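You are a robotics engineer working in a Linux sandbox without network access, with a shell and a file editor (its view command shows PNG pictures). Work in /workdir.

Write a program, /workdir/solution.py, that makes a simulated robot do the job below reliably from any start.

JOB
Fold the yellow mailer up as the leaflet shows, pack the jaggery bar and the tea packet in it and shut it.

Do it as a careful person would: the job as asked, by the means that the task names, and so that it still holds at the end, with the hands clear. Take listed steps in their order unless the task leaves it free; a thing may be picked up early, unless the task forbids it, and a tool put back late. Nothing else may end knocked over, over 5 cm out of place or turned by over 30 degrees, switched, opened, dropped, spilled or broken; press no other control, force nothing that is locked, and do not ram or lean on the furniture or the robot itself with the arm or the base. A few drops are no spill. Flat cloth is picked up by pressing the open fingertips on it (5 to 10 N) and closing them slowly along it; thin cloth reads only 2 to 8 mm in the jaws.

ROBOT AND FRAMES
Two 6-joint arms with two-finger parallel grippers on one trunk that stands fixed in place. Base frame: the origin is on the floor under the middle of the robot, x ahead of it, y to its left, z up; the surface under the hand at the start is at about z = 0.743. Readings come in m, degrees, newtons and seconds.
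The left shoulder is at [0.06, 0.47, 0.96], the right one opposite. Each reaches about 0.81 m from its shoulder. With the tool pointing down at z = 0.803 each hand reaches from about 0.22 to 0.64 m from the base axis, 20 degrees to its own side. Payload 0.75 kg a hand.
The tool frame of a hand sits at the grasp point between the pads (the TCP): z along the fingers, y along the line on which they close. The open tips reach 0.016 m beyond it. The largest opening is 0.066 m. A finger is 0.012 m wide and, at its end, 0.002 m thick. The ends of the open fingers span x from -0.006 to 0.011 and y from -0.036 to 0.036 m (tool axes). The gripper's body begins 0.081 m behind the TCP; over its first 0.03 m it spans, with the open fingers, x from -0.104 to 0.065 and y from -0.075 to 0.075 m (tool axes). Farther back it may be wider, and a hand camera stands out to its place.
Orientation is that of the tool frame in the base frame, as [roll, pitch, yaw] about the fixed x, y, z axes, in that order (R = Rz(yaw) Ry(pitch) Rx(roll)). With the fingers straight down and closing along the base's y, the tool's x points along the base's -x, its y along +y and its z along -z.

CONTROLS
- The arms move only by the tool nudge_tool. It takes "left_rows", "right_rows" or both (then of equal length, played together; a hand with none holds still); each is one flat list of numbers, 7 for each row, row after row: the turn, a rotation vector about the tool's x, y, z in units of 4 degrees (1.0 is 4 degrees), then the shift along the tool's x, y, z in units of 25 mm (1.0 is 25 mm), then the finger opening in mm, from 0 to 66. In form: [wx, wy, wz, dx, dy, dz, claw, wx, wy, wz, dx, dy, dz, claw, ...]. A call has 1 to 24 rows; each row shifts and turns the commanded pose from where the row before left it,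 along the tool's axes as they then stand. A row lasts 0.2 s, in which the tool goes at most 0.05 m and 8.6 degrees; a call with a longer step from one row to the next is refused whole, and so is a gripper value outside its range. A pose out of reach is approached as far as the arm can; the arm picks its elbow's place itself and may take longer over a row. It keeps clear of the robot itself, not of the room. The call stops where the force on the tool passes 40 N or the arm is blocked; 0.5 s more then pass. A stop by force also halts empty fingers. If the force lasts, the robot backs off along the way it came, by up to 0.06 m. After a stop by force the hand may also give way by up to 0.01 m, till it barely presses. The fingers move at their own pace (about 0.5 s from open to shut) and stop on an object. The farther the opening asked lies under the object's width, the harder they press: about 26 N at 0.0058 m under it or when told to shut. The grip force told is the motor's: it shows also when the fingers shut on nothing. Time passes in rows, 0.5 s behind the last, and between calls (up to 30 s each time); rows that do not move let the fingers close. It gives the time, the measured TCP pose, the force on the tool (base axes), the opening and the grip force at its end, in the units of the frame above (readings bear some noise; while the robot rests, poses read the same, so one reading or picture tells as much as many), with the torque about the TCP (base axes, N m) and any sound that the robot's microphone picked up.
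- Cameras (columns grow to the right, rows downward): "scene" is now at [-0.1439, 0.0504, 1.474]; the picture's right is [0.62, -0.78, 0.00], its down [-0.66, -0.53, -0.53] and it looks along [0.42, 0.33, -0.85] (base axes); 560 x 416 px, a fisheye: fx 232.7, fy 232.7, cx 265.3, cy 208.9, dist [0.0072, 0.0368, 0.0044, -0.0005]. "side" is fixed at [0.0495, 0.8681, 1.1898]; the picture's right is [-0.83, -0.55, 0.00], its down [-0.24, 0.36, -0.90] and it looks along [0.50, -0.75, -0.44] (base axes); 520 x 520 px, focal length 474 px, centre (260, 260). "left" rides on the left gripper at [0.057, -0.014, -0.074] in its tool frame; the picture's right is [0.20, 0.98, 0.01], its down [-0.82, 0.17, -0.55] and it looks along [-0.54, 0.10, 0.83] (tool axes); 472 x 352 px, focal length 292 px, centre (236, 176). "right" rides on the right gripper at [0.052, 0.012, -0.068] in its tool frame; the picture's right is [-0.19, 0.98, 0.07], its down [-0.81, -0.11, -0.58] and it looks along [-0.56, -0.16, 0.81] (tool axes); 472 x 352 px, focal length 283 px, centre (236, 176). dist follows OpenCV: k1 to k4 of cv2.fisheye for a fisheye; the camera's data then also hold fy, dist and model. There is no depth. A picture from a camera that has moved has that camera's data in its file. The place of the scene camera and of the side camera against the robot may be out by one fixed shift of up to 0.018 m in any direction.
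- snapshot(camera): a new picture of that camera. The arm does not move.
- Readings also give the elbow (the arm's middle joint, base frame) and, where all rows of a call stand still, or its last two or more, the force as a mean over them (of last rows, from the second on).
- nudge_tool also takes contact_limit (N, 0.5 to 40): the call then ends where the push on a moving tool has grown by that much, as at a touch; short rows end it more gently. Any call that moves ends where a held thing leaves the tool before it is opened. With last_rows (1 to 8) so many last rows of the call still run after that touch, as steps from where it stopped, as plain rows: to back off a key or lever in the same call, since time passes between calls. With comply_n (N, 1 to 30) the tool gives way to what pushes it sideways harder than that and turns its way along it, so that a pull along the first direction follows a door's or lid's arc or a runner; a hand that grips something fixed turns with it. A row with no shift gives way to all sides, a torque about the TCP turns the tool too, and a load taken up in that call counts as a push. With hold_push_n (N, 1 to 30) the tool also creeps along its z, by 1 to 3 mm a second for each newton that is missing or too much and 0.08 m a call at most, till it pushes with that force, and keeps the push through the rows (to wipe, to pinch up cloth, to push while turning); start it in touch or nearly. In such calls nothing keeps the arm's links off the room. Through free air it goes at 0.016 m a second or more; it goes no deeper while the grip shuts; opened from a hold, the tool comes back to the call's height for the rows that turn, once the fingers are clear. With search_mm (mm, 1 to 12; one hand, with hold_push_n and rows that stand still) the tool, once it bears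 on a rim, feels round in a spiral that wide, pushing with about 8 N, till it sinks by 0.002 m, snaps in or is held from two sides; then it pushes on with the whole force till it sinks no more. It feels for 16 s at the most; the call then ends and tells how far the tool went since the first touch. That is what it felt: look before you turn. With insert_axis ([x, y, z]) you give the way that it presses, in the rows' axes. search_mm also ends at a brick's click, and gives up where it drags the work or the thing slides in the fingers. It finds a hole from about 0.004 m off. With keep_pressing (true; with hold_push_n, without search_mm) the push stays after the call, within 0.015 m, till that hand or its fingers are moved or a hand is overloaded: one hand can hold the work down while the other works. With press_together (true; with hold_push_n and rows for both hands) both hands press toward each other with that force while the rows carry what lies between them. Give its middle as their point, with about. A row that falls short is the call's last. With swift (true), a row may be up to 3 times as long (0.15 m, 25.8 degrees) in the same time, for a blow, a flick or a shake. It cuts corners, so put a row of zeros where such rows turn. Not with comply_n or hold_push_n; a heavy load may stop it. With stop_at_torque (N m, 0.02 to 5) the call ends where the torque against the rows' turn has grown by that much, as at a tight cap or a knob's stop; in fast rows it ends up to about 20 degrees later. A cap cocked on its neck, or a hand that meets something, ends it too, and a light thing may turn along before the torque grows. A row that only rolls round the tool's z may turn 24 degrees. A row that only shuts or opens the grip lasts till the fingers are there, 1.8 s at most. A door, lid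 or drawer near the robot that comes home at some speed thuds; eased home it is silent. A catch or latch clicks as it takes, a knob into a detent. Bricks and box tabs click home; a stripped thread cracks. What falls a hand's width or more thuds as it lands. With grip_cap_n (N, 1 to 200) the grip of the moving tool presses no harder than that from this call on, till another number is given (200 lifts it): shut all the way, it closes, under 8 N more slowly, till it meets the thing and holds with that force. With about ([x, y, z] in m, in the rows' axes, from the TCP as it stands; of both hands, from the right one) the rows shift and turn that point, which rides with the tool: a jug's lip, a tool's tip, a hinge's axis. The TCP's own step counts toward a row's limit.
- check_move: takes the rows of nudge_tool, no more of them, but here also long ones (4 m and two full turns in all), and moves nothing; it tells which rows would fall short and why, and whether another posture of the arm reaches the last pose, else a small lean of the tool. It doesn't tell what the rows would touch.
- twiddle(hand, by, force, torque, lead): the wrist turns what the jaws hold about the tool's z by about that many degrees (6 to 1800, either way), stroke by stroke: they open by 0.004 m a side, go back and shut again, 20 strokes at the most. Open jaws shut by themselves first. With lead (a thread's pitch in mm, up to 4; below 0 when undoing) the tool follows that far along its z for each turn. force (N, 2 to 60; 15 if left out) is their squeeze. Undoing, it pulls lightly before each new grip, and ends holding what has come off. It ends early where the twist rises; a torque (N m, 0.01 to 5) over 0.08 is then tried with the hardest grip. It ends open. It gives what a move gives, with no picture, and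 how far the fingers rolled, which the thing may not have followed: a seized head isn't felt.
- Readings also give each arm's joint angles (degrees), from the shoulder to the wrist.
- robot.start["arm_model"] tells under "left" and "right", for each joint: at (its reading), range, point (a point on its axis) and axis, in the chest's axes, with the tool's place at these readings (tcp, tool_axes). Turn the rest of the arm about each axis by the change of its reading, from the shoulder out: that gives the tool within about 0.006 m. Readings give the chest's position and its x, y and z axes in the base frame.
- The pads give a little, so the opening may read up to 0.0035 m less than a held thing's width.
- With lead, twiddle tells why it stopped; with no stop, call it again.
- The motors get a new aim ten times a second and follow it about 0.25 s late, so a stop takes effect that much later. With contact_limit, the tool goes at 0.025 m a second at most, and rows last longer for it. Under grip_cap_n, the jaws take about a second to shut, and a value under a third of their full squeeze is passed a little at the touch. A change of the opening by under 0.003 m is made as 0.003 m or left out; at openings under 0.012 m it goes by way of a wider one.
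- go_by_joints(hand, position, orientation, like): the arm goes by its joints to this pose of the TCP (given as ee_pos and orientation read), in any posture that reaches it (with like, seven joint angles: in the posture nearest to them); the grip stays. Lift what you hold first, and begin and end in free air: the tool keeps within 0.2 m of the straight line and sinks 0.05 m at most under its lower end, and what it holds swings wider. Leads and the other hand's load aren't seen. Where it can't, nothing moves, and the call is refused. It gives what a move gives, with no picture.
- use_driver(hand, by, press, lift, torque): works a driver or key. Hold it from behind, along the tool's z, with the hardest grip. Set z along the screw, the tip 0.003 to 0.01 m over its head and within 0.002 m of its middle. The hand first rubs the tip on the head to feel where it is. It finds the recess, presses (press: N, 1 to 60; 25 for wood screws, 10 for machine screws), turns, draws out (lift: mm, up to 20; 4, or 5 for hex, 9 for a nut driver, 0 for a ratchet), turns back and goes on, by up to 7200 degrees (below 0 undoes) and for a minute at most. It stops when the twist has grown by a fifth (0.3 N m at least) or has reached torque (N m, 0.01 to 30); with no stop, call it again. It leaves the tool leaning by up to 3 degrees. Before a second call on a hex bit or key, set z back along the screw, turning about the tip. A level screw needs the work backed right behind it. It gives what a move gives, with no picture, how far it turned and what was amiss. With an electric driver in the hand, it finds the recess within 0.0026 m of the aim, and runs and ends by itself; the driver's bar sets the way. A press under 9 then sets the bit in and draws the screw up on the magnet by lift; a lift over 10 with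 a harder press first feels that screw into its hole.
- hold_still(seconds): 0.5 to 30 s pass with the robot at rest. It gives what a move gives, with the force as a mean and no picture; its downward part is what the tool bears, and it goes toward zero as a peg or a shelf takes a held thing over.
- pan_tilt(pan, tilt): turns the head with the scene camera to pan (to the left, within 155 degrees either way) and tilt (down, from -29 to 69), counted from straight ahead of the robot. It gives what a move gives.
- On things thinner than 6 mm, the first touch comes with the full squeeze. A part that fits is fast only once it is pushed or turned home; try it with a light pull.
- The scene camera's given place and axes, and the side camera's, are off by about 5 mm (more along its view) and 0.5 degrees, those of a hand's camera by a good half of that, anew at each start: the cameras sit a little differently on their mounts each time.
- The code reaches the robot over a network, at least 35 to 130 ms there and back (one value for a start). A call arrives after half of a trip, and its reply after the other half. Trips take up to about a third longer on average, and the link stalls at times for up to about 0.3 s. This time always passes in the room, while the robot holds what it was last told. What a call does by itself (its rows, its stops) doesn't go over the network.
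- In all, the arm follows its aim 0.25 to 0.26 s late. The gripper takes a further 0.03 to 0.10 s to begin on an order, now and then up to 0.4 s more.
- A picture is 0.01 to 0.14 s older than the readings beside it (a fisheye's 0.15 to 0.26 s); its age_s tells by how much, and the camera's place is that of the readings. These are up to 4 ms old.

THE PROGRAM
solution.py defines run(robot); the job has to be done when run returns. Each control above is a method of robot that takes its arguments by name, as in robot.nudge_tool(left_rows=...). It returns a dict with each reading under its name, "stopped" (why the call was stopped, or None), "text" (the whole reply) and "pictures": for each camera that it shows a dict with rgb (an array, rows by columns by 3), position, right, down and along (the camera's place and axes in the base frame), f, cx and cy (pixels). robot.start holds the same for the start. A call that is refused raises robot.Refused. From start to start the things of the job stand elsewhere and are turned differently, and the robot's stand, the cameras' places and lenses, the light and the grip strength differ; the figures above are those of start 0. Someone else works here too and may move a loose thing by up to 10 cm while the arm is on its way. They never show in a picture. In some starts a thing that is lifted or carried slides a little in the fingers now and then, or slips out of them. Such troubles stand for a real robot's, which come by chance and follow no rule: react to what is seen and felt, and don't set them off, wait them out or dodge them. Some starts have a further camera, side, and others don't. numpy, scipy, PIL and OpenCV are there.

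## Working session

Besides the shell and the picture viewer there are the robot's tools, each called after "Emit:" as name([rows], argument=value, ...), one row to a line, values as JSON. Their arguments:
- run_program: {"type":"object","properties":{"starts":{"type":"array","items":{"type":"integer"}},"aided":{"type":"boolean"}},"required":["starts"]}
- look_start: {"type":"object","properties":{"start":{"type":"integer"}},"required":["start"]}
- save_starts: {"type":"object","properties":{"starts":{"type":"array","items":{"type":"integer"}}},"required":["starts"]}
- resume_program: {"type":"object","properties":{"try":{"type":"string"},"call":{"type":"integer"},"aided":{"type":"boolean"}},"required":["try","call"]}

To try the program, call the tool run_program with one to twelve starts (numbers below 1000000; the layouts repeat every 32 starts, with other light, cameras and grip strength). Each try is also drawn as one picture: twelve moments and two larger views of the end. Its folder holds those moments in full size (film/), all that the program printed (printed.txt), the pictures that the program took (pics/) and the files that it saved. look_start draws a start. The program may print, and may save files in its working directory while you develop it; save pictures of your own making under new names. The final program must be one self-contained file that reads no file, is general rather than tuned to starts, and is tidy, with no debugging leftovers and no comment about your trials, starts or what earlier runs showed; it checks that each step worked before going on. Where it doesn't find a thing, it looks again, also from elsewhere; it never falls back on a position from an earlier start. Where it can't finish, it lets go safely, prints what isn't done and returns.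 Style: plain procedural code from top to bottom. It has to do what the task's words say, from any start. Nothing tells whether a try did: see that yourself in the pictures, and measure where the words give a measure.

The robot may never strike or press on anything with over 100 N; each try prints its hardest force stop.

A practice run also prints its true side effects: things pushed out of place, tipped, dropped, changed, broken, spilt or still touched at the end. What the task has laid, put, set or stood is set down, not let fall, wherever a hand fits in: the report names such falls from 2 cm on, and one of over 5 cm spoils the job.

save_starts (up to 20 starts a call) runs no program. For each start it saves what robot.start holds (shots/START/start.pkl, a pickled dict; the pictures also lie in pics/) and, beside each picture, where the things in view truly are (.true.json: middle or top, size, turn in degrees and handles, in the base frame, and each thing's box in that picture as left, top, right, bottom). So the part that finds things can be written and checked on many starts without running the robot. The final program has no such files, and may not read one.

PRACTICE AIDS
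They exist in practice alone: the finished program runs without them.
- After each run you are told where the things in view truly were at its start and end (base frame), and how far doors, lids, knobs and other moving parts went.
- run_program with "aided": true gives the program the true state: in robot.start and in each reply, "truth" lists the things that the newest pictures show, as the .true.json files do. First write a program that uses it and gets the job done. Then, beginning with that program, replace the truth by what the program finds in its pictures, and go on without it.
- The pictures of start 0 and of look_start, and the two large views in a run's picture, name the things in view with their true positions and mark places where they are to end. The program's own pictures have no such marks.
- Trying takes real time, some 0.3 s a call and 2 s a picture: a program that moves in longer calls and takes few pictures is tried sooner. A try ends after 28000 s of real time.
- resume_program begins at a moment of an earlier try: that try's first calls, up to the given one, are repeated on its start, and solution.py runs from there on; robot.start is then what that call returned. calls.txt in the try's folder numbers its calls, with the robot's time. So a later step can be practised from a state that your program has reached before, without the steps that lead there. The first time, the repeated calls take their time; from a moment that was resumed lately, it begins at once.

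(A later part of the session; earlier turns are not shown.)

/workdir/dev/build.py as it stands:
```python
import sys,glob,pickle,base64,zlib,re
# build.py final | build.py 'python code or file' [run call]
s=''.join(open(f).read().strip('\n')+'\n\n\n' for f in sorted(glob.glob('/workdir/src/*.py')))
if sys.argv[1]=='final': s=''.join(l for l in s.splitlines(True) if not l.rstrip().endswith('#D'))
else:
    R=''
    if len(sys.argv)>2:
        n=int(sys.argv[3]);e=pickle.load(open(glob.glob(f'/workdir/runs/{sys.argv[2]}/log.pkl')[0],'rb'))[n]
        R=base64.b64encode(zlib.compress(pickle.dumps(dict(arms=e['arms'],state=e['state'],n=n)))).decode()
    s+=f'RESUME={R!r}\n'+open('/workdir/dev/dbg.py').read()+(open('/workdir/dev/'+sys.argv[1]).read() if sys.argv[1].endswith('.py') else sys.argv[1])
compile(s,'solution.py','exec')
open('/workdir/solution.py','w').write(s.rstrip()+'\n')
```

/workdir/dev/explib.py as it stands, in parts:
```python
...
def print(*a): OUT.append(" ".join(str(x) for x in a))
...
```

```bash
cd /workdir; python3 dev/build.py final; grep -c '#D' solution.py; awk 'length>120' solution.py | wc -l; wc -l solution.py; python3 -m pyflakes solution.py 2>&1 | head; ls; ls src bak | head -80
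```

```text
0
0
2055 solution.py
python3.13: No module named pyflakes
bak
dev
pics
runs
shots
solution.py
src
start0
bak:
solution_069.py
solution_073.py
solution_074.py
src_062
src_063
src_064
src_068
src_069
src_069pre
src_073
src_074
src_v2
src_v3

src:
a_kin.py
b_move.py
c_model.py
d_plan.py
e_see.py
f_ops.py
g_job.py
h_run.py
```

```bash
cd /workdir; cp -r src bak/src_077; cp solution.py bak/solution_077.py
python3 - <<'E'
import ast,builtins,symtable
src=open('solution.py').read()
st=symtable.symtable(src,'s','exec')
g={s.get_name() for s in st.get_symbols() if s.is_assigned() or s.is_imported() or s.is_namespace()}
used=set()
def walk(t):
    for s in t.get_symbols():
        if s.is_global() and s.is_referenced():
            used.add(s.get_name())
            if s.get_name() not in g and not hasattr(builtins,s.get_name()): print('undefined',t.get_name(),s.get_name())
    for c in t.get_children(): walk(c)
walk(st)
for s in st.get_symbols():
    if s.is_referenced(): used.add(s.get_name())
print('unused',sorted(g-used))
import random
random.seed(7712)
used_n={654159,268853,778820,376951,834826,724985,989230,883388,776839,684704,968127,556787,296586,131358,529752,506748,594720,195240,486537,315298,618437,80397,514097,427094,546241,528003,215238,475975,118955,26383,270704,434802,820916,898937,29850,611224,391764,488990,411760,212965,955964,314596}
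out=[]
for l in [20,30,16,10,4,12,14,19,21,27,29,31]:
    n=random.randrange(1000,31000)*32+l
    assert n not in used_n
    out.append(n)
print(out)
E
```

```text
unused ['_', 'run']
[171220, 288702, 46416, 983370, 500196, 734540, 193358, 829043, 401301, 68923, 588637, 397087]
```

Emit:
run_program(starts=[171220,288702,46416,983370,500196,734540,193358,829043,401301,68923,588637,397087])

```text
start 171220: the program ran to its end; ended at 935 s after 487 calls; force stops 0; side effects: none; picture: runs/077_start171220/film.png
truly, at the start (base frame, m): yellow mailer middle [0.344, 0.024, 0.747], turned -95.0 degrees; jaggery bar middle [0.394, -0.294, 0.759], turned 180.0 degrees; yellow mailer inside top [0.348, 0.024, 0.748], turned -95.0 degrees; tea packet middle [0.391, -0.382, 0.759], turned -1.0 degrees; yellow mailer back wall middle [0.435, 0.017, 0.747], turned to -0.0 degrees (shut 90.0, open 0.0); yellow mailer front wall middle [0.253, 0.031, 0.747], turned to 0.0 degrees (shut 90.0, open 0.0); yellow mailer left outer wall middle [0.354, 0.15, 0.747], turned to -0.0 degrees (shut 90.0, open 0.0); yellow mailer left back ear middle [0.443, 0.133, 0.747], turned to 0.0 degrees (shut 90.0, open 0.0); yellow mailer left front ear middle [0.263, 0.147, 0.747], turned to -0.0 degrees (shut 90.0, open 0.0); yellow mailer right outer wall middle [0.334, -0.102, 0.747], turned to -0.0 degrees (shut 90.0, open 0.0); yellow mailer left wall top middle [0.357, 0.185, 0.747], turned to 0.0 degrees (shut 90.0, open 0.0); yellow mailer right back ear middle [0.425, -0.099, 0.747], turned to 0.0 degrees (shut 90.0, open 0.0); yellow mailer right front ear middle [0.245, -0.085, 0.747], turned to -0.0 degrees (shut 90.0, open 0.0); yellow mailer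 lid middle [0.525, 0.009, 0.747], turned to -0.0 degrees (shut 90.0, open 0.0); yellow mailer right wall top middle [0.331, -0.137, 0.747], turned to 0.0 degrees (shut 90.0, open 0.0); yellow mailer left inner wall middle [0.36, 0.22, 0.747], turned to 0.0 degrees (shut 90.0, open 0.0)
truly, at the end (base frame, m): yellow mailer middle [0.364, 0.049, 0.747], turned -1.0 degrees; jaggery bar middle [0.364, 0.064, 0.758], turned -180.0 degrees; yellow mailer inside top [0.364, 0.053, 0.748], turned -1.0 degrees; tea packet middle [0.364, 0.064, 0.777], turned 0.0 degrees; parcel tray middle [0.395, -0.356, 0.752], turned 179.0 degrees; napkin middle [0.607, -0.52, 0.768], its own corners [[0.608, -0.502, 0.746], [0.595, -0.62, 0.754], [0.632, -0.637, 0.746], [0.684, -0.404, 0.746]], 30% lying open; yellow mailer back wall middle [0.365, 0.107, 0.78], turned to 91.2 degrees (shut 90.0, open 0.0); yellow mailer left back ear middle [0.274, 0.082, 0.778], turned to 89.5 degrees (shut 90.0, open 0.0); yellow mailer right back ear middle [0.454, 0.08, 0.778], turned to 89.5 degrees (shut 90.0, open 0.0); yellow mailer lid middle [0.364, 0.049, 0.81], turned to 91.1 degrees (shut 90.0, open 0.0); yellow mailer left wall top middle [0.274, 0.05, 0.813], turned to 79.6 degrees (shut 90.0, open 0.0)
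truly, parts that move: yellow mailer back wall turns from 90 (shut) to 0 (open) degrees: -0 at the start, -0.1 to 152.4 on the way, 91.2 at the end; yellow mailer front wall turns from 90 (shut) to 0 (open) degrees: 0 at the start, 0 to 101.4 on the way, 89.2 at the end; yellow mailer left outer wall turns from 90 (shut) to 0 (open) degrees: -0 at the start, -0.3 to 90.4 on the way, 89.7 at the end; yellow mailer left back ear turns from 90 (shut) to 0 (open) degrees: 0 at the start, -40.9 to 172 on the way, 89.5 at the end; yellow mailer left front ear turns from 90 (shut) to 0 (open) degrees: -0 at the start, -0 to 172 on the way, 89.5 at the end; yellow mailer right outer wall turns from 90 (shut) to 0 (open) degrees: -0 at the start, -0 to 90.4 on the way, 89.7 at the end; yellow mailer left wall top turns from 90 (shut) to 0 (open) degrees: 0 at the start, 0 to 97.4 on the way, 79.6 at the end; yellow mailer right back ear turns from 90 (shut) to 0 (open) degrees: 0 at the start, -45.9 to 172 on the way, 89.5 at the end
The mailer is folded, packed and shut.

start 288702: the program ran to its end; ended at 959 s after 492 calls; force stops 0; side effects: none; picture: runs/077_start288702/film.png
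truly, at the start (base frame, m): yellow mailer middle [0.314, 0.167, 0.743], turned -109.0 degrees; jaggery bar middle [0.4, -0.121, 0.756], turned 24.0 degrees; yellow mailer inside top [0.318, 0.166, 0.745], turned -109.0 degrees; tea packet middle [0.431, -0.224, 0.756], turned 4.0 degrees; yellow mailer left outer wall middle [0.355, 0.287, 0.743], turned to -0.0 degrees (shut 90.0, open 0.0); yellow mailer back wall middle [0.401, 0.138, 0.743], turned to -0.0 degrees (shut 90.0, open 0.0); yellow mailer left back ear middle [0.437, 0.248, 0.743], turned to 0.0 degrees (shut 90.0, open 0.0); yellow mailer left wall top middle [0.367, 0.321, 0.743], turned to 0.0 degrees (shut 90.0, open 0.0); yellow mailer front wall middle [0.228, 0.197, 0.743], turned to 0.0 degrees (shut 90.0, open 0.0); yellow mailer left front ear middle [0.267, 0.306, 0.743], turned to -0.0 degrees (shut 90.0, open 0.0); yellow mailer left inner wall middle [0.378, 0.354, 0.743], turned to 0.0 degrees (shut 90.0, open 0.0); yellow mailer lid middle [0.486, 0.109, 0.743], turned to -0.0 degrees (shut 90.0, open 0.0); yellow mailer left lid wing middle [0.521, 0.209, 0.743], turned to 0.0 degrees (shut 90.0, open 0.0); yellow mailer right back ear middle [0.362, 0.028, 0.743], turned to 0.0 degrees (shut 90.0, open 0.0); yellow mailer right outer wall middle [0.274, 0.048, 0.743], turned to -0.0 degrees (shut 90.0, open 0.0); yellow mailer right front ear middle [0.192, 0.086, 0.743], turned to -0.0 degrees (shut 90.0, open 0.0)
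truly, at the end (base frame, m): yellow mailer middle [0.359, 0.051, 0.743], turned 0.0 degrees; jaggery bar middle [0.357, 0.069, 0.755], turned -179.0 degrees; yellow mailer inside top [0.359, 0.055, 0.745], turned 0.0 degrees; tea packet middle [0.359, 0.067, 0.776], turned -179.0 degrees; napkin middle [0.622, -0.362, 0.765], its own corners [[0.621, -0.343, 0.742], [0.617, -0.462, 0.75], [0.655, -0.476, 0.742], [0.691, -0.241, 0.742]], 30% lying open; parcel tray middle [0.421, -0.189, 0.748], turned 20.0 degrees; yellow mailer back wall middle [0.359, 0.11, 0.776], turned to 91.2 degrees (shut 90.0, open 0.0); yellow mailer left back ear middle [0.269, 0.083, 0.774], turned to 89.5 degrees (shut 90.0, open 0.0); yellow mailer right back ear middle [0.449, 0.084, 0.774], turned to 89.5 degrees (shut 90.0, open 0.0); yellow mailer lid middle [0.359, 0.051, 0.806], turned to 91.1 degrees (shut 90.0, open 0.0)
truly, parts that move: yellow mailer left outer wall turns from 90 (shut) to 0 (open) degrees: -0 at the start, -0.2 to 90.4 on the way, 89.7 at the end; yellow mailer back wall turns from 90 (shut) to 0 (open) degrees: -0 at the start, -0 to 152.3 on the way, 91.2 at the end; yellow mailer left back ear turns from 90 (shut) to 0 (open) degrees: 0 at the start, -40.7 to 172 on the way, 89.5 at the end; yellow mailer left wall top turns from 90 (shut) to 0 (open) degrees: 0 at the start, -0.3 to 96.5 on the way, 79.3 at the end; yellow mailer front wall turns from 90 (shut) to 0 (open) degrees: 0 at the start, 0 to 102.6 on the way, 89.2 at the end; yellow mailer left front ear turns from 90 (shut) to 0 (open) degrees: -0 at the start, -0 to 172 on the way, 89.5 at the end; yellow mailer left inner wall turns from 90 (shut) to 0 (open) degrees: 0 at the start,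 -0.2 to 111.1 on the way, 100 at the end; yellow mailer lid turns from 90 (shut) to 0 (open) degrees: -0 at the start, -44.5 to 91.2 on the way, 91.1 at the end
Trouble in raising the front wall: the front wall did not come up
Trouble in raising the front wall: the finger slid off the card's edge
The mailer is folded, packed and shut.

start 46416: the program ran to its end; ended at 966 s after 495 calls; force stops 0; side effects: none; picture: runs/077_start46416/film.png
truly, at the start (base frame, m): yellow mailer middle [0.286, 0.027, 0.732], turned -62.0 degrees; jaggery bar middle [0.322, -0.387, 0.744], turned -22.0 degrees; yellow mailer inside top [0.29, 0.029, 0.733], turned -62.0 degrees; tea packet middle [0.382, -0.294, 0.745], turned 151.0 degrees; yellow mailer front wall middle [0.206, -0.015, 0.732], turned to 0.0 degrees (shut 90.0, open 0.0); yellow mailer right outer wall middle [0.345, -0.084, 0.732], turned to -0.0 degrees (shut 90.0, open 0.0); yellow mailer right front ear middle [0.26, -0.117, 0.732], turned to -0.0 degrees (shut 90.0, open 0.0); yellow mailer back wall middle [0.368, 0.07, 0.732], turned to -0.0 degrees (shut 90.0, open 0.0); yellow mailer right wall top middle [0.361, -0.116, 0.732], turned to 0.0 degrees (shut 90.0, open 0.0); yellow mailer right back ear middle [0.42, -0.034, 0.732], turned to 0.0 degrees (shut 90.0, open 0.0); yellow mailer left outer wall middle [0.228, 0.139, 0.732], turned to -0.0 degrees (shut 90.0, open 0.0); yellow mailer right inner wall middle [0.378, -0.147, 0.732], turned to 0.0 degrees (shut 90.0, open 0.0); yellow mailer left front ear middle [0.153, 0.089, 0.732], turned to -0.0 degrees (shut 90.0, open 0.0); parcel tray middle [0.35, -0.348, 0.736], turned -24.0 degrees; yellow mailer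 left back ear middle [0.313, 0.172, 0.732], turned to 0.0 degrees (shut 90.0, open 0.0); yellow mailer left wall top middle [0.211, 0.171, 0.732], turned to 0.0 degrees (shut 90.0, open 0.0)
truly, at the end (base frame, m): yellow mailer middle [0.36, 0.05, 0.732], turned -2.0 degrees; jaggery bar middle [0.364, 0.066, 0.743], turned -1.0 degrees; yellow mailer inside top [0.36, 0.054, 0.733], turned -2.0 degrees; tea packet middle [0.361, 0.07, 0.764], turned 179.0 degrees; parcel tray middle [0.35, -0.348, 0.736], turned -24.0 degrees; napkin middle [0.505, -0.523, 0.753], its own corners [[0.507, -0.504, 0.731], [0.487, -0.622, 0.738], [0.522, -0.64, 0.731], [0.589, -0.412, 0.731]], 30% lying open; yellow mailer back wall middle [0.361, 0.108, 0.764], turned to 91.2 degrees (shut 90.0, open 0.0); yellow mailer left back ear middle [0.27, 0.085, 0.762], turned to 89.5 degrees (shut 90.0, open 0.0); yellow mailer right back ear middle [0.451, 0.08, 0.762], turned to 89.5 degrees (shut 90.0, open 0.0); yellow mailer left wall top middle [0.269, 0.053, 0.797], turned to 79.7 degrees (shut 90.0, open 0.0); yellow mailer lid middle [0.36, 0.05, 0.794], turned to 91.1 degrees (shut 90.0, open 0.0)
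truly, parts that move: yellow mailer front wall turns from 90 (shut) to 0 (open) degrees: 0 at the start, 0 to 103.1 on the way, 89.2 at the end; yellow mailer right outer wall turns from 90 (shut) to 0 (open) degrees: -0 at the start, -0 to 90.4 on the way, 89.7 at the end; yellow mailer right front ear turns from 90 (shut) to 0 (open) degrees: -0 at the start, -0 to 172 on the way, 89.5 at the end; yellow mailer back wall turns from 90 (shut) to 0 (open) degrees: -0 at the start, -0 to 152 on the way, 91.2 at the end; yellow mailer right wall top turns from 90 (shut) to 0 (open) degrees: 0 at the start, -0.5 to 95.6 on the way, 80.5 at the end; yellow mailer right back ear turns from 90 (shut) to 0 (open) degrees: 0 at the start, -44.3 to 172 on the way, 89.5 at the end; yellow mailer left outer wall turns from 90 (shut) to 0 (open) degrees: -0 at the start, -0.2 to 90.4 on the way, 89.7 at the end; yellow mailer right inner wall turns from 90 (shut) to 0 (open) degrees: 0 at the start, 0 to 109.9 on the way, 98.8 at the end
Trouble in raising the front wall: the finger slid off the card's edge
The mailer is folded, packed and shut.

start 983370: the program ran to its end; ended at 959 s after 487 calls; force stops 0; side effects: none; picture: runs/077_start983370/film.png
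truly, at the start (base frame, m): yellow mailer middle [0.293, 0.203, 0.732], turned -103.0 degrees; jaggery bar middle [0.335, -0.203, 0.744], turned -10.0 degrees; yellow mailer inside top [0.297, 0.202, 0.733], turned -103.0 degrees; tea packet middle [0.353, -0.107, 0.745], turned 38.0 degrees; yellow mailer left back ear middle [0.407, 0.296, 0.732], turned to 0.0 degrees (shut 90.0, open 0.0); yellow mailer left lid wing middle [0.495, 0.265, 0.732], turned to 0.0 degrees (shut 90.0, open 0.0); yellow mailer left outer wall middle [0.322, 0.326, 0.732], turned to -0.0 degrees (shut 90.0, open 0.0); yellow mailer left wall top middle [0.33, 0.36, 0.732], turned to 0.0 degrees (shut 90.0, open 0.0); yellow mailer back wall middle [0.382, 0.182, 0.732], turned to -0.0 degrees (shut 90.0, open 0.0); yellow mailer left inner wall middle [0.338, 0.395, 0.732], turned to 0.0 degrees (shut 90.0, open 0.0); yellow mailer lid middle [0.47, 0.162, 0.732], turned to -0.0 degrees (shut 90.0, open 0.0); yellow mailer left front ear middle [0.232, 0.336, 0.732], turned to -0.0 degrees (shut 90.0, open 0.0); yellow mailer tuck flap middle [0.554, 0.142, 0.732], turned to -0.0 degrees (shut 90.0, open 0.0); yellow mailer front wall middle [0.204, 0.224, 0.732], turned to 0.0 degrees (shut 90.0, open 0.0); yellow mailer right back ear middle [0.355, 0.069, 0.732], turned to 0.0 degrees (shut 90.0, open 0.0); yellow mailer right inner wall middle [0.248, 0.011, 0.732], turned to 0.0 degrees (shut 90.0, open 0.0)
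truly, at the end (base frame, m): yellow mailer middle [0.352, 0.031, 0.732], turned 0.0 degrees; jaggery bar middle [0.355, 0.048, 0.743], turned 0.0 degrees; yellow mailer inside top [0.352, 0.035, 0.733], turned 0.0 degrees; tea packet middle [0.355, 0.048, 0.764], turned -179.0 degrees; napkin middle [0.613, -0.333, 0.753], its own corners [[0.612, -0.314, 0.731], [0.61, -0.433, 0.738], [0.648, -0.446, 0.731], [0.679, -0.21, 0.731]], 30% lying open; parcel tray middle [0.344, -0.155, 0.736], turned -11.0 degrees; yellow mailer back wall middle [0.351, 0.09, 0.764], turned to 90.9 degrees (shut 90.0, open 0.0)
truly, parts that move: yellow mailer left back ear turns from 90 (shut) to 0 (open) degrees: 0 at the start, -42.7 to 172 on the way, 89.5 at the end; yellow mailer left lid wing turns from 90 (shut) to 0 (open) degrees: 0 at the start, -8.1 to 172 on the way, 103.3 at the end; yellow mailer left outer wall turns from 90 (shut) to 0 (open) degrees: -0 at the start, -0 to 90.4 on the way, 89.7 at the end; yellow mailer left wall top turns from 90 (shut) to 0 (open) degrees: 0 at the start, 0 to 97.9 on the way, 79.6 at the end; yellow mailer back wall turns from 90 (shut) to 0 (open) degrees: -0 at the start, -0 to 152.7 on the way, 90.9 at the end; yellow mailer left inner wall turns from 90 (shut) to 0 (open) degrees: 0 at the start, 0 to 111.1 on the way, 99.6 at the end; yellow mailer lid turns from 90 (shut) to 0 (open) degrees: -0 at the start, -44.8 to 91.5 on the way, 91.4 at the end; yellow mailer left front ear turns from 90 (shut) to 0 (open) degrees: -0 at the start, -0 to 172 on the way, 89.5 at the end
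The mailer is folded, packed and shut.

start 500196: the program ran to its end; ended at 903 s after 452 calls; force stops 0; side effects: none; picture: runs/077_start500196/film.png
truly, at the start (base frame, m): yellow mailer middle [0.384, 0.119, 0.734], turned -57.0 degrees; jaggery bar middle [0.45, -0.2, 0.746], turned 144.0 degrees; yellow mailer inside top [0.387, 0.122, 0.736], turned -57.0 degrees; tea packet middle [0.344, -0.231, 0.747], turned 115.0 degrees; yellow mailer back wall middle [0.46, 0.17, 0.734], turned to -0.0 degrees (shut 90.0, open 0.0); yellow mailer left outer wall middle [0.314, 0.225, 0.734], turned to -0.0 degrees (shut 90.0, open 0.0); yellow mailer left back ear middle [0.395, 0.266, 0.734], turned to 0.0 degrees (shut 90.0, open 0.0); yellow mailer left wall top middle [0.295, 0.255, 0.734], turned to 0.0 degrees (shut 90.0, open 0.0); yellow mailer front wall middle [0.307, 0.069, 0.734], turned to 0.0 degrees (shut 90.0, open 0.0); yellow mailer left front ear middle [0.244, 0.167, 0.734], turned to -0.0 degrees (shut 90.0, open 0.0); yellow mailer left inner wall middle [0.275, 0.284, 0.734], turned to 0.0 degrees (shut 90.0, open 0.0); yellow mailer lid middle [0.535, 0.219, 0.734], turned to -0.0 degrees (shut 90.0, open 0.0); yellow mailer left lid wing middle [0.478, 0.308, 0.734], turned to 0.0 degrees (shut 90.0, open 0.0); yellow mailer right outer wall middle [0.453, 0.014, 0.734], turned to -0.0 degrees (shut 90.0, open 0.0); yellow mailer right back ear middle [0.523, 0.072, 0.734], turned to 0.0 degrees (shut 90.0, open 0.0); yellow mailer right front ear middle [0.372, -0.027, 0.734], turned to -0.0 degrees (shut 90.0, open 0.0)
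truly, at the end (base frame, m): yellow mailer middle [0.355, 0.051, 0.734], turned -1.0 degrees; jaggery bar middle [0.355, 0.068, 0.745], turned 179.0 degrees; yellow mailer inside top [0.355, 0.055, 0.736], turned -1.0 degrees; tea packet middle [0.357, 0.072, 0.765], turned 179.0 degrees; parcel tray middle [0.403, -0.219, 0.739], turned -76.0 degrees; napkin middle [0.611, -0.356, 0.756], its own corners [[0.61, -0.337, 0.733], [0.607, -0.456, 0.741], [0.644, -0.47, 0.733], [0.679, -0.235, 0.733]], 30% lying open; yellow mailer back wall middle [0.356, 0.109, 0.767], turned to 91.2 degrees (shut 90.0, open 0.0); yellow mailer left back ear middle [0.265, 0.084, 0.765], turned to 89.5 degrees (shut 90.0, open 0.0); yellow mailer right back ear middle [0.445, 0.081, 0.765], turned to 89.5 degrees (shut 90.0, open 0.0); yellow mailer lid middle [0.355, 0.051, 0.797], turned to 91.1 degrees (shut 90.0, open 0.0); yellow mailer left wall top middle [0.265, 0.052, 0.8], turned to 79.5 degrees (shut 90.0, open 0.0)
truly, parts that move: yellow mailer back wall turns from 90 (shut) to 0 (open) degrees: -0 at the start, -0 to 152 on the way, 91.2 at the end; yellow mailer left outer wall turns from 90 (shut) to 0 (open) degrees: -0 at the start, -0 to 90.4 on the way, 89.7 at the end; yellow mailer left back ear turns from 90 (shut) to 0 (open) degrees: 0 at the start, -39.4 to 172 on the way, 89.5 at the end; yellow mailer left wall top turns from 90 (shut) to 0 (open) degrees: 0 at the start, 0 to 97.9 on the way, 79.5 at the end; yellow mailer front wall turns from 90 (shut) to 0 (open) degrees: 0 at the start, 0 to 101.2 on the way, 89.2 at the end; yellow mailer left front ear turns from 90 (shut) to 0 (open) degrees: -0 at the start, -0 to 172 on the way, 89.5 at the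 end; yellow mailer left inner wall turns from 90 (shut) to 0 (open) degrees: 0 at the start, 0 to 109.4 on the way, 99.8 at the end; yellow mailer lid turns from 90 (shut) to 0 (open) degrees: -0 at the start, -45.2 to 91.2 on the way, 91.1 at the end
The mailer is folded, packed and shut.

start 734540: the program ran to its end; ended at 938 s after 473 calls; force stops 0; side effects: none; picture: runs/077_start734540/film.png
truly, at the start (base frame, m): yellow mailer middle [0.37, 0.143, 0.739], turned -87.0 degrees; jaggery bar middle [0.396, -0.236, 0.751], turned 175.0 degrees; yellow mailer inside top [0.374, 0.143, 0.74], turned -87.0 degrees; tea packet middle [0.497, -0.241, 0.752], turned 70.0 degrees; parcel tray middle [0.44, -0.239, 0.743], turned -95.0 degrees; yellow mailer right inner wall middle [0.382, -0.054, 0.739], turned to 0.0 degrees (shut 90.0, open 0.0); yellow mailer front wall middle [0.279, 0.137, 0.739], turned to 0.0 degrees (shut 90.0, open 0.0); yellow mailer right wall top middle [0.38, -0.019, 0.739], turned to 0.0 degrees (shut 90.0, open 0.0); yellow mailer left front ear middle [0.273, 0.253, 0.739], turned to -0.0 degrees (shut 90.0, open 0.0); yellow mailer left outer wall middle [0.362, 0.268, 0.739], turned to -0.0 degrees (shut 90.0, open 0.0); yellow mailer right front ear middle [0.287, 0.021, 0.739], turned to -0.0 degrees (shut 90.0, open 0.0); yellow mailer right outer wall middle [0.378, 0.017, 0.739], turned to -0.0 degrees (shut 90.0, open 0.0); yellow mailer back wall middle [0.462, 0.148, 0.739], turned to -0.0 degrees (shut 90.0, open 0.0); yellow mailer left wall top middle [0.36, 0.304, 0.739], turned to 0.0 degrees (shut 90.0, open 0.0); yellow mailer left back ear middle [0.453, 0.264, 0.739], turned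 to 0.0 degrees (shut 90.0, open 0.0); yellow mailer left inner wall middle [0.358, 0.339, 0.739], turned to 0.0 degrees (shut 90.0, open 0.0)
truly, at the end (base frame, m): yellow mailer middle [0.36, 0.053, 0.739], turned 0.0 degrees; jaggery bar middle [0.363, 0.069, 0.75], turned -178.0 degrees; yellow mailer inside top [0.36, 0.057, 0.74], turned 0.0 degrees; tea packet middle [0.36, 0.07, 0.77], turned -179.0 degrees; parcel tray middle [0.441, -0.239, 0.743], turned -95.0 degrees; napkin middle [0.659, -0.405, 0.76], its own corners [[0.658, -0.386, 0.738], [0.656, -0.506, 0.745], [0.694, -0.519, 0.738], [0.725, -0.283, 0.738]], 30% lying open; yellow mailer back wall middle [0.36, 0.111, 0.771], turned to 91.2 degrees (shut 90.0, open 0.0); yellow mailer left back ear middle [0.27, 0.085, 0.769], turned to 89.5 degrees (shut 90.0, open 0.0); yellow mailer right back ear middle [0.45, 0.086, 0.769], turned to 89.5 degrees (shut 90.0, open 0.0); yellow mailer lid middle [0.36, 0.053, 0.801], turned to 91.1 degrees (shut 90.0, open 0.0); yellow mailer left wall top middle [0.27, 0.053, 0.804], turned to 80.0 degrees (shut 90.0, open 0.0)
truly, parts that move: yellow mailer right inner wall turns from 90 (shut) to 0 (open) degrees: 0 at the start, 0 to 111 on the way, 98.5 at the end; yellow mailer front wall turns from 90 (shut) to 0 (open) degrees: 0 at the start, 0 to 103.4 on the way, 89.2 at the end; yellow mailer right wall top turns from 90 (shut) to 0 (open) degrees: 0 at the start, -0.4 to 98 on the way, 80.8 at the end; yellow mailer left front ear turns from 90 (shut) to 0 (open) degrees: -0 at the start, -0 to 172 on the way, 89.5 at the end; yellow mailer left outer wall turns from 90 (shut) to 0 (open) degrees: -0 at the start, -0.2 to 90.4 on the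 way, 89.7 at the end; yellow mailer right front ear turns from 90 (shut) to 0 (open) degrees: -0 at the start, -0 to 172 on the way, 89.5 at the end; yellow mailer right outer wall turns from 90 (shut) to 0 (open) degrees: -0 at the start, -0 to 90.4 on the way, 89.6 at the end; yellow mailer back wall turns from 90 (shut) to 0 (open) degrees: -0 at the start, -0 to 152.4 on the way, 91.2 at the end
The mailer is folded, packed and shut.

start 193358: the program ran to its end; ended at 919 s after 467 calls; force stops 0; side effects: none; picture: runs/077_start193358/film.png
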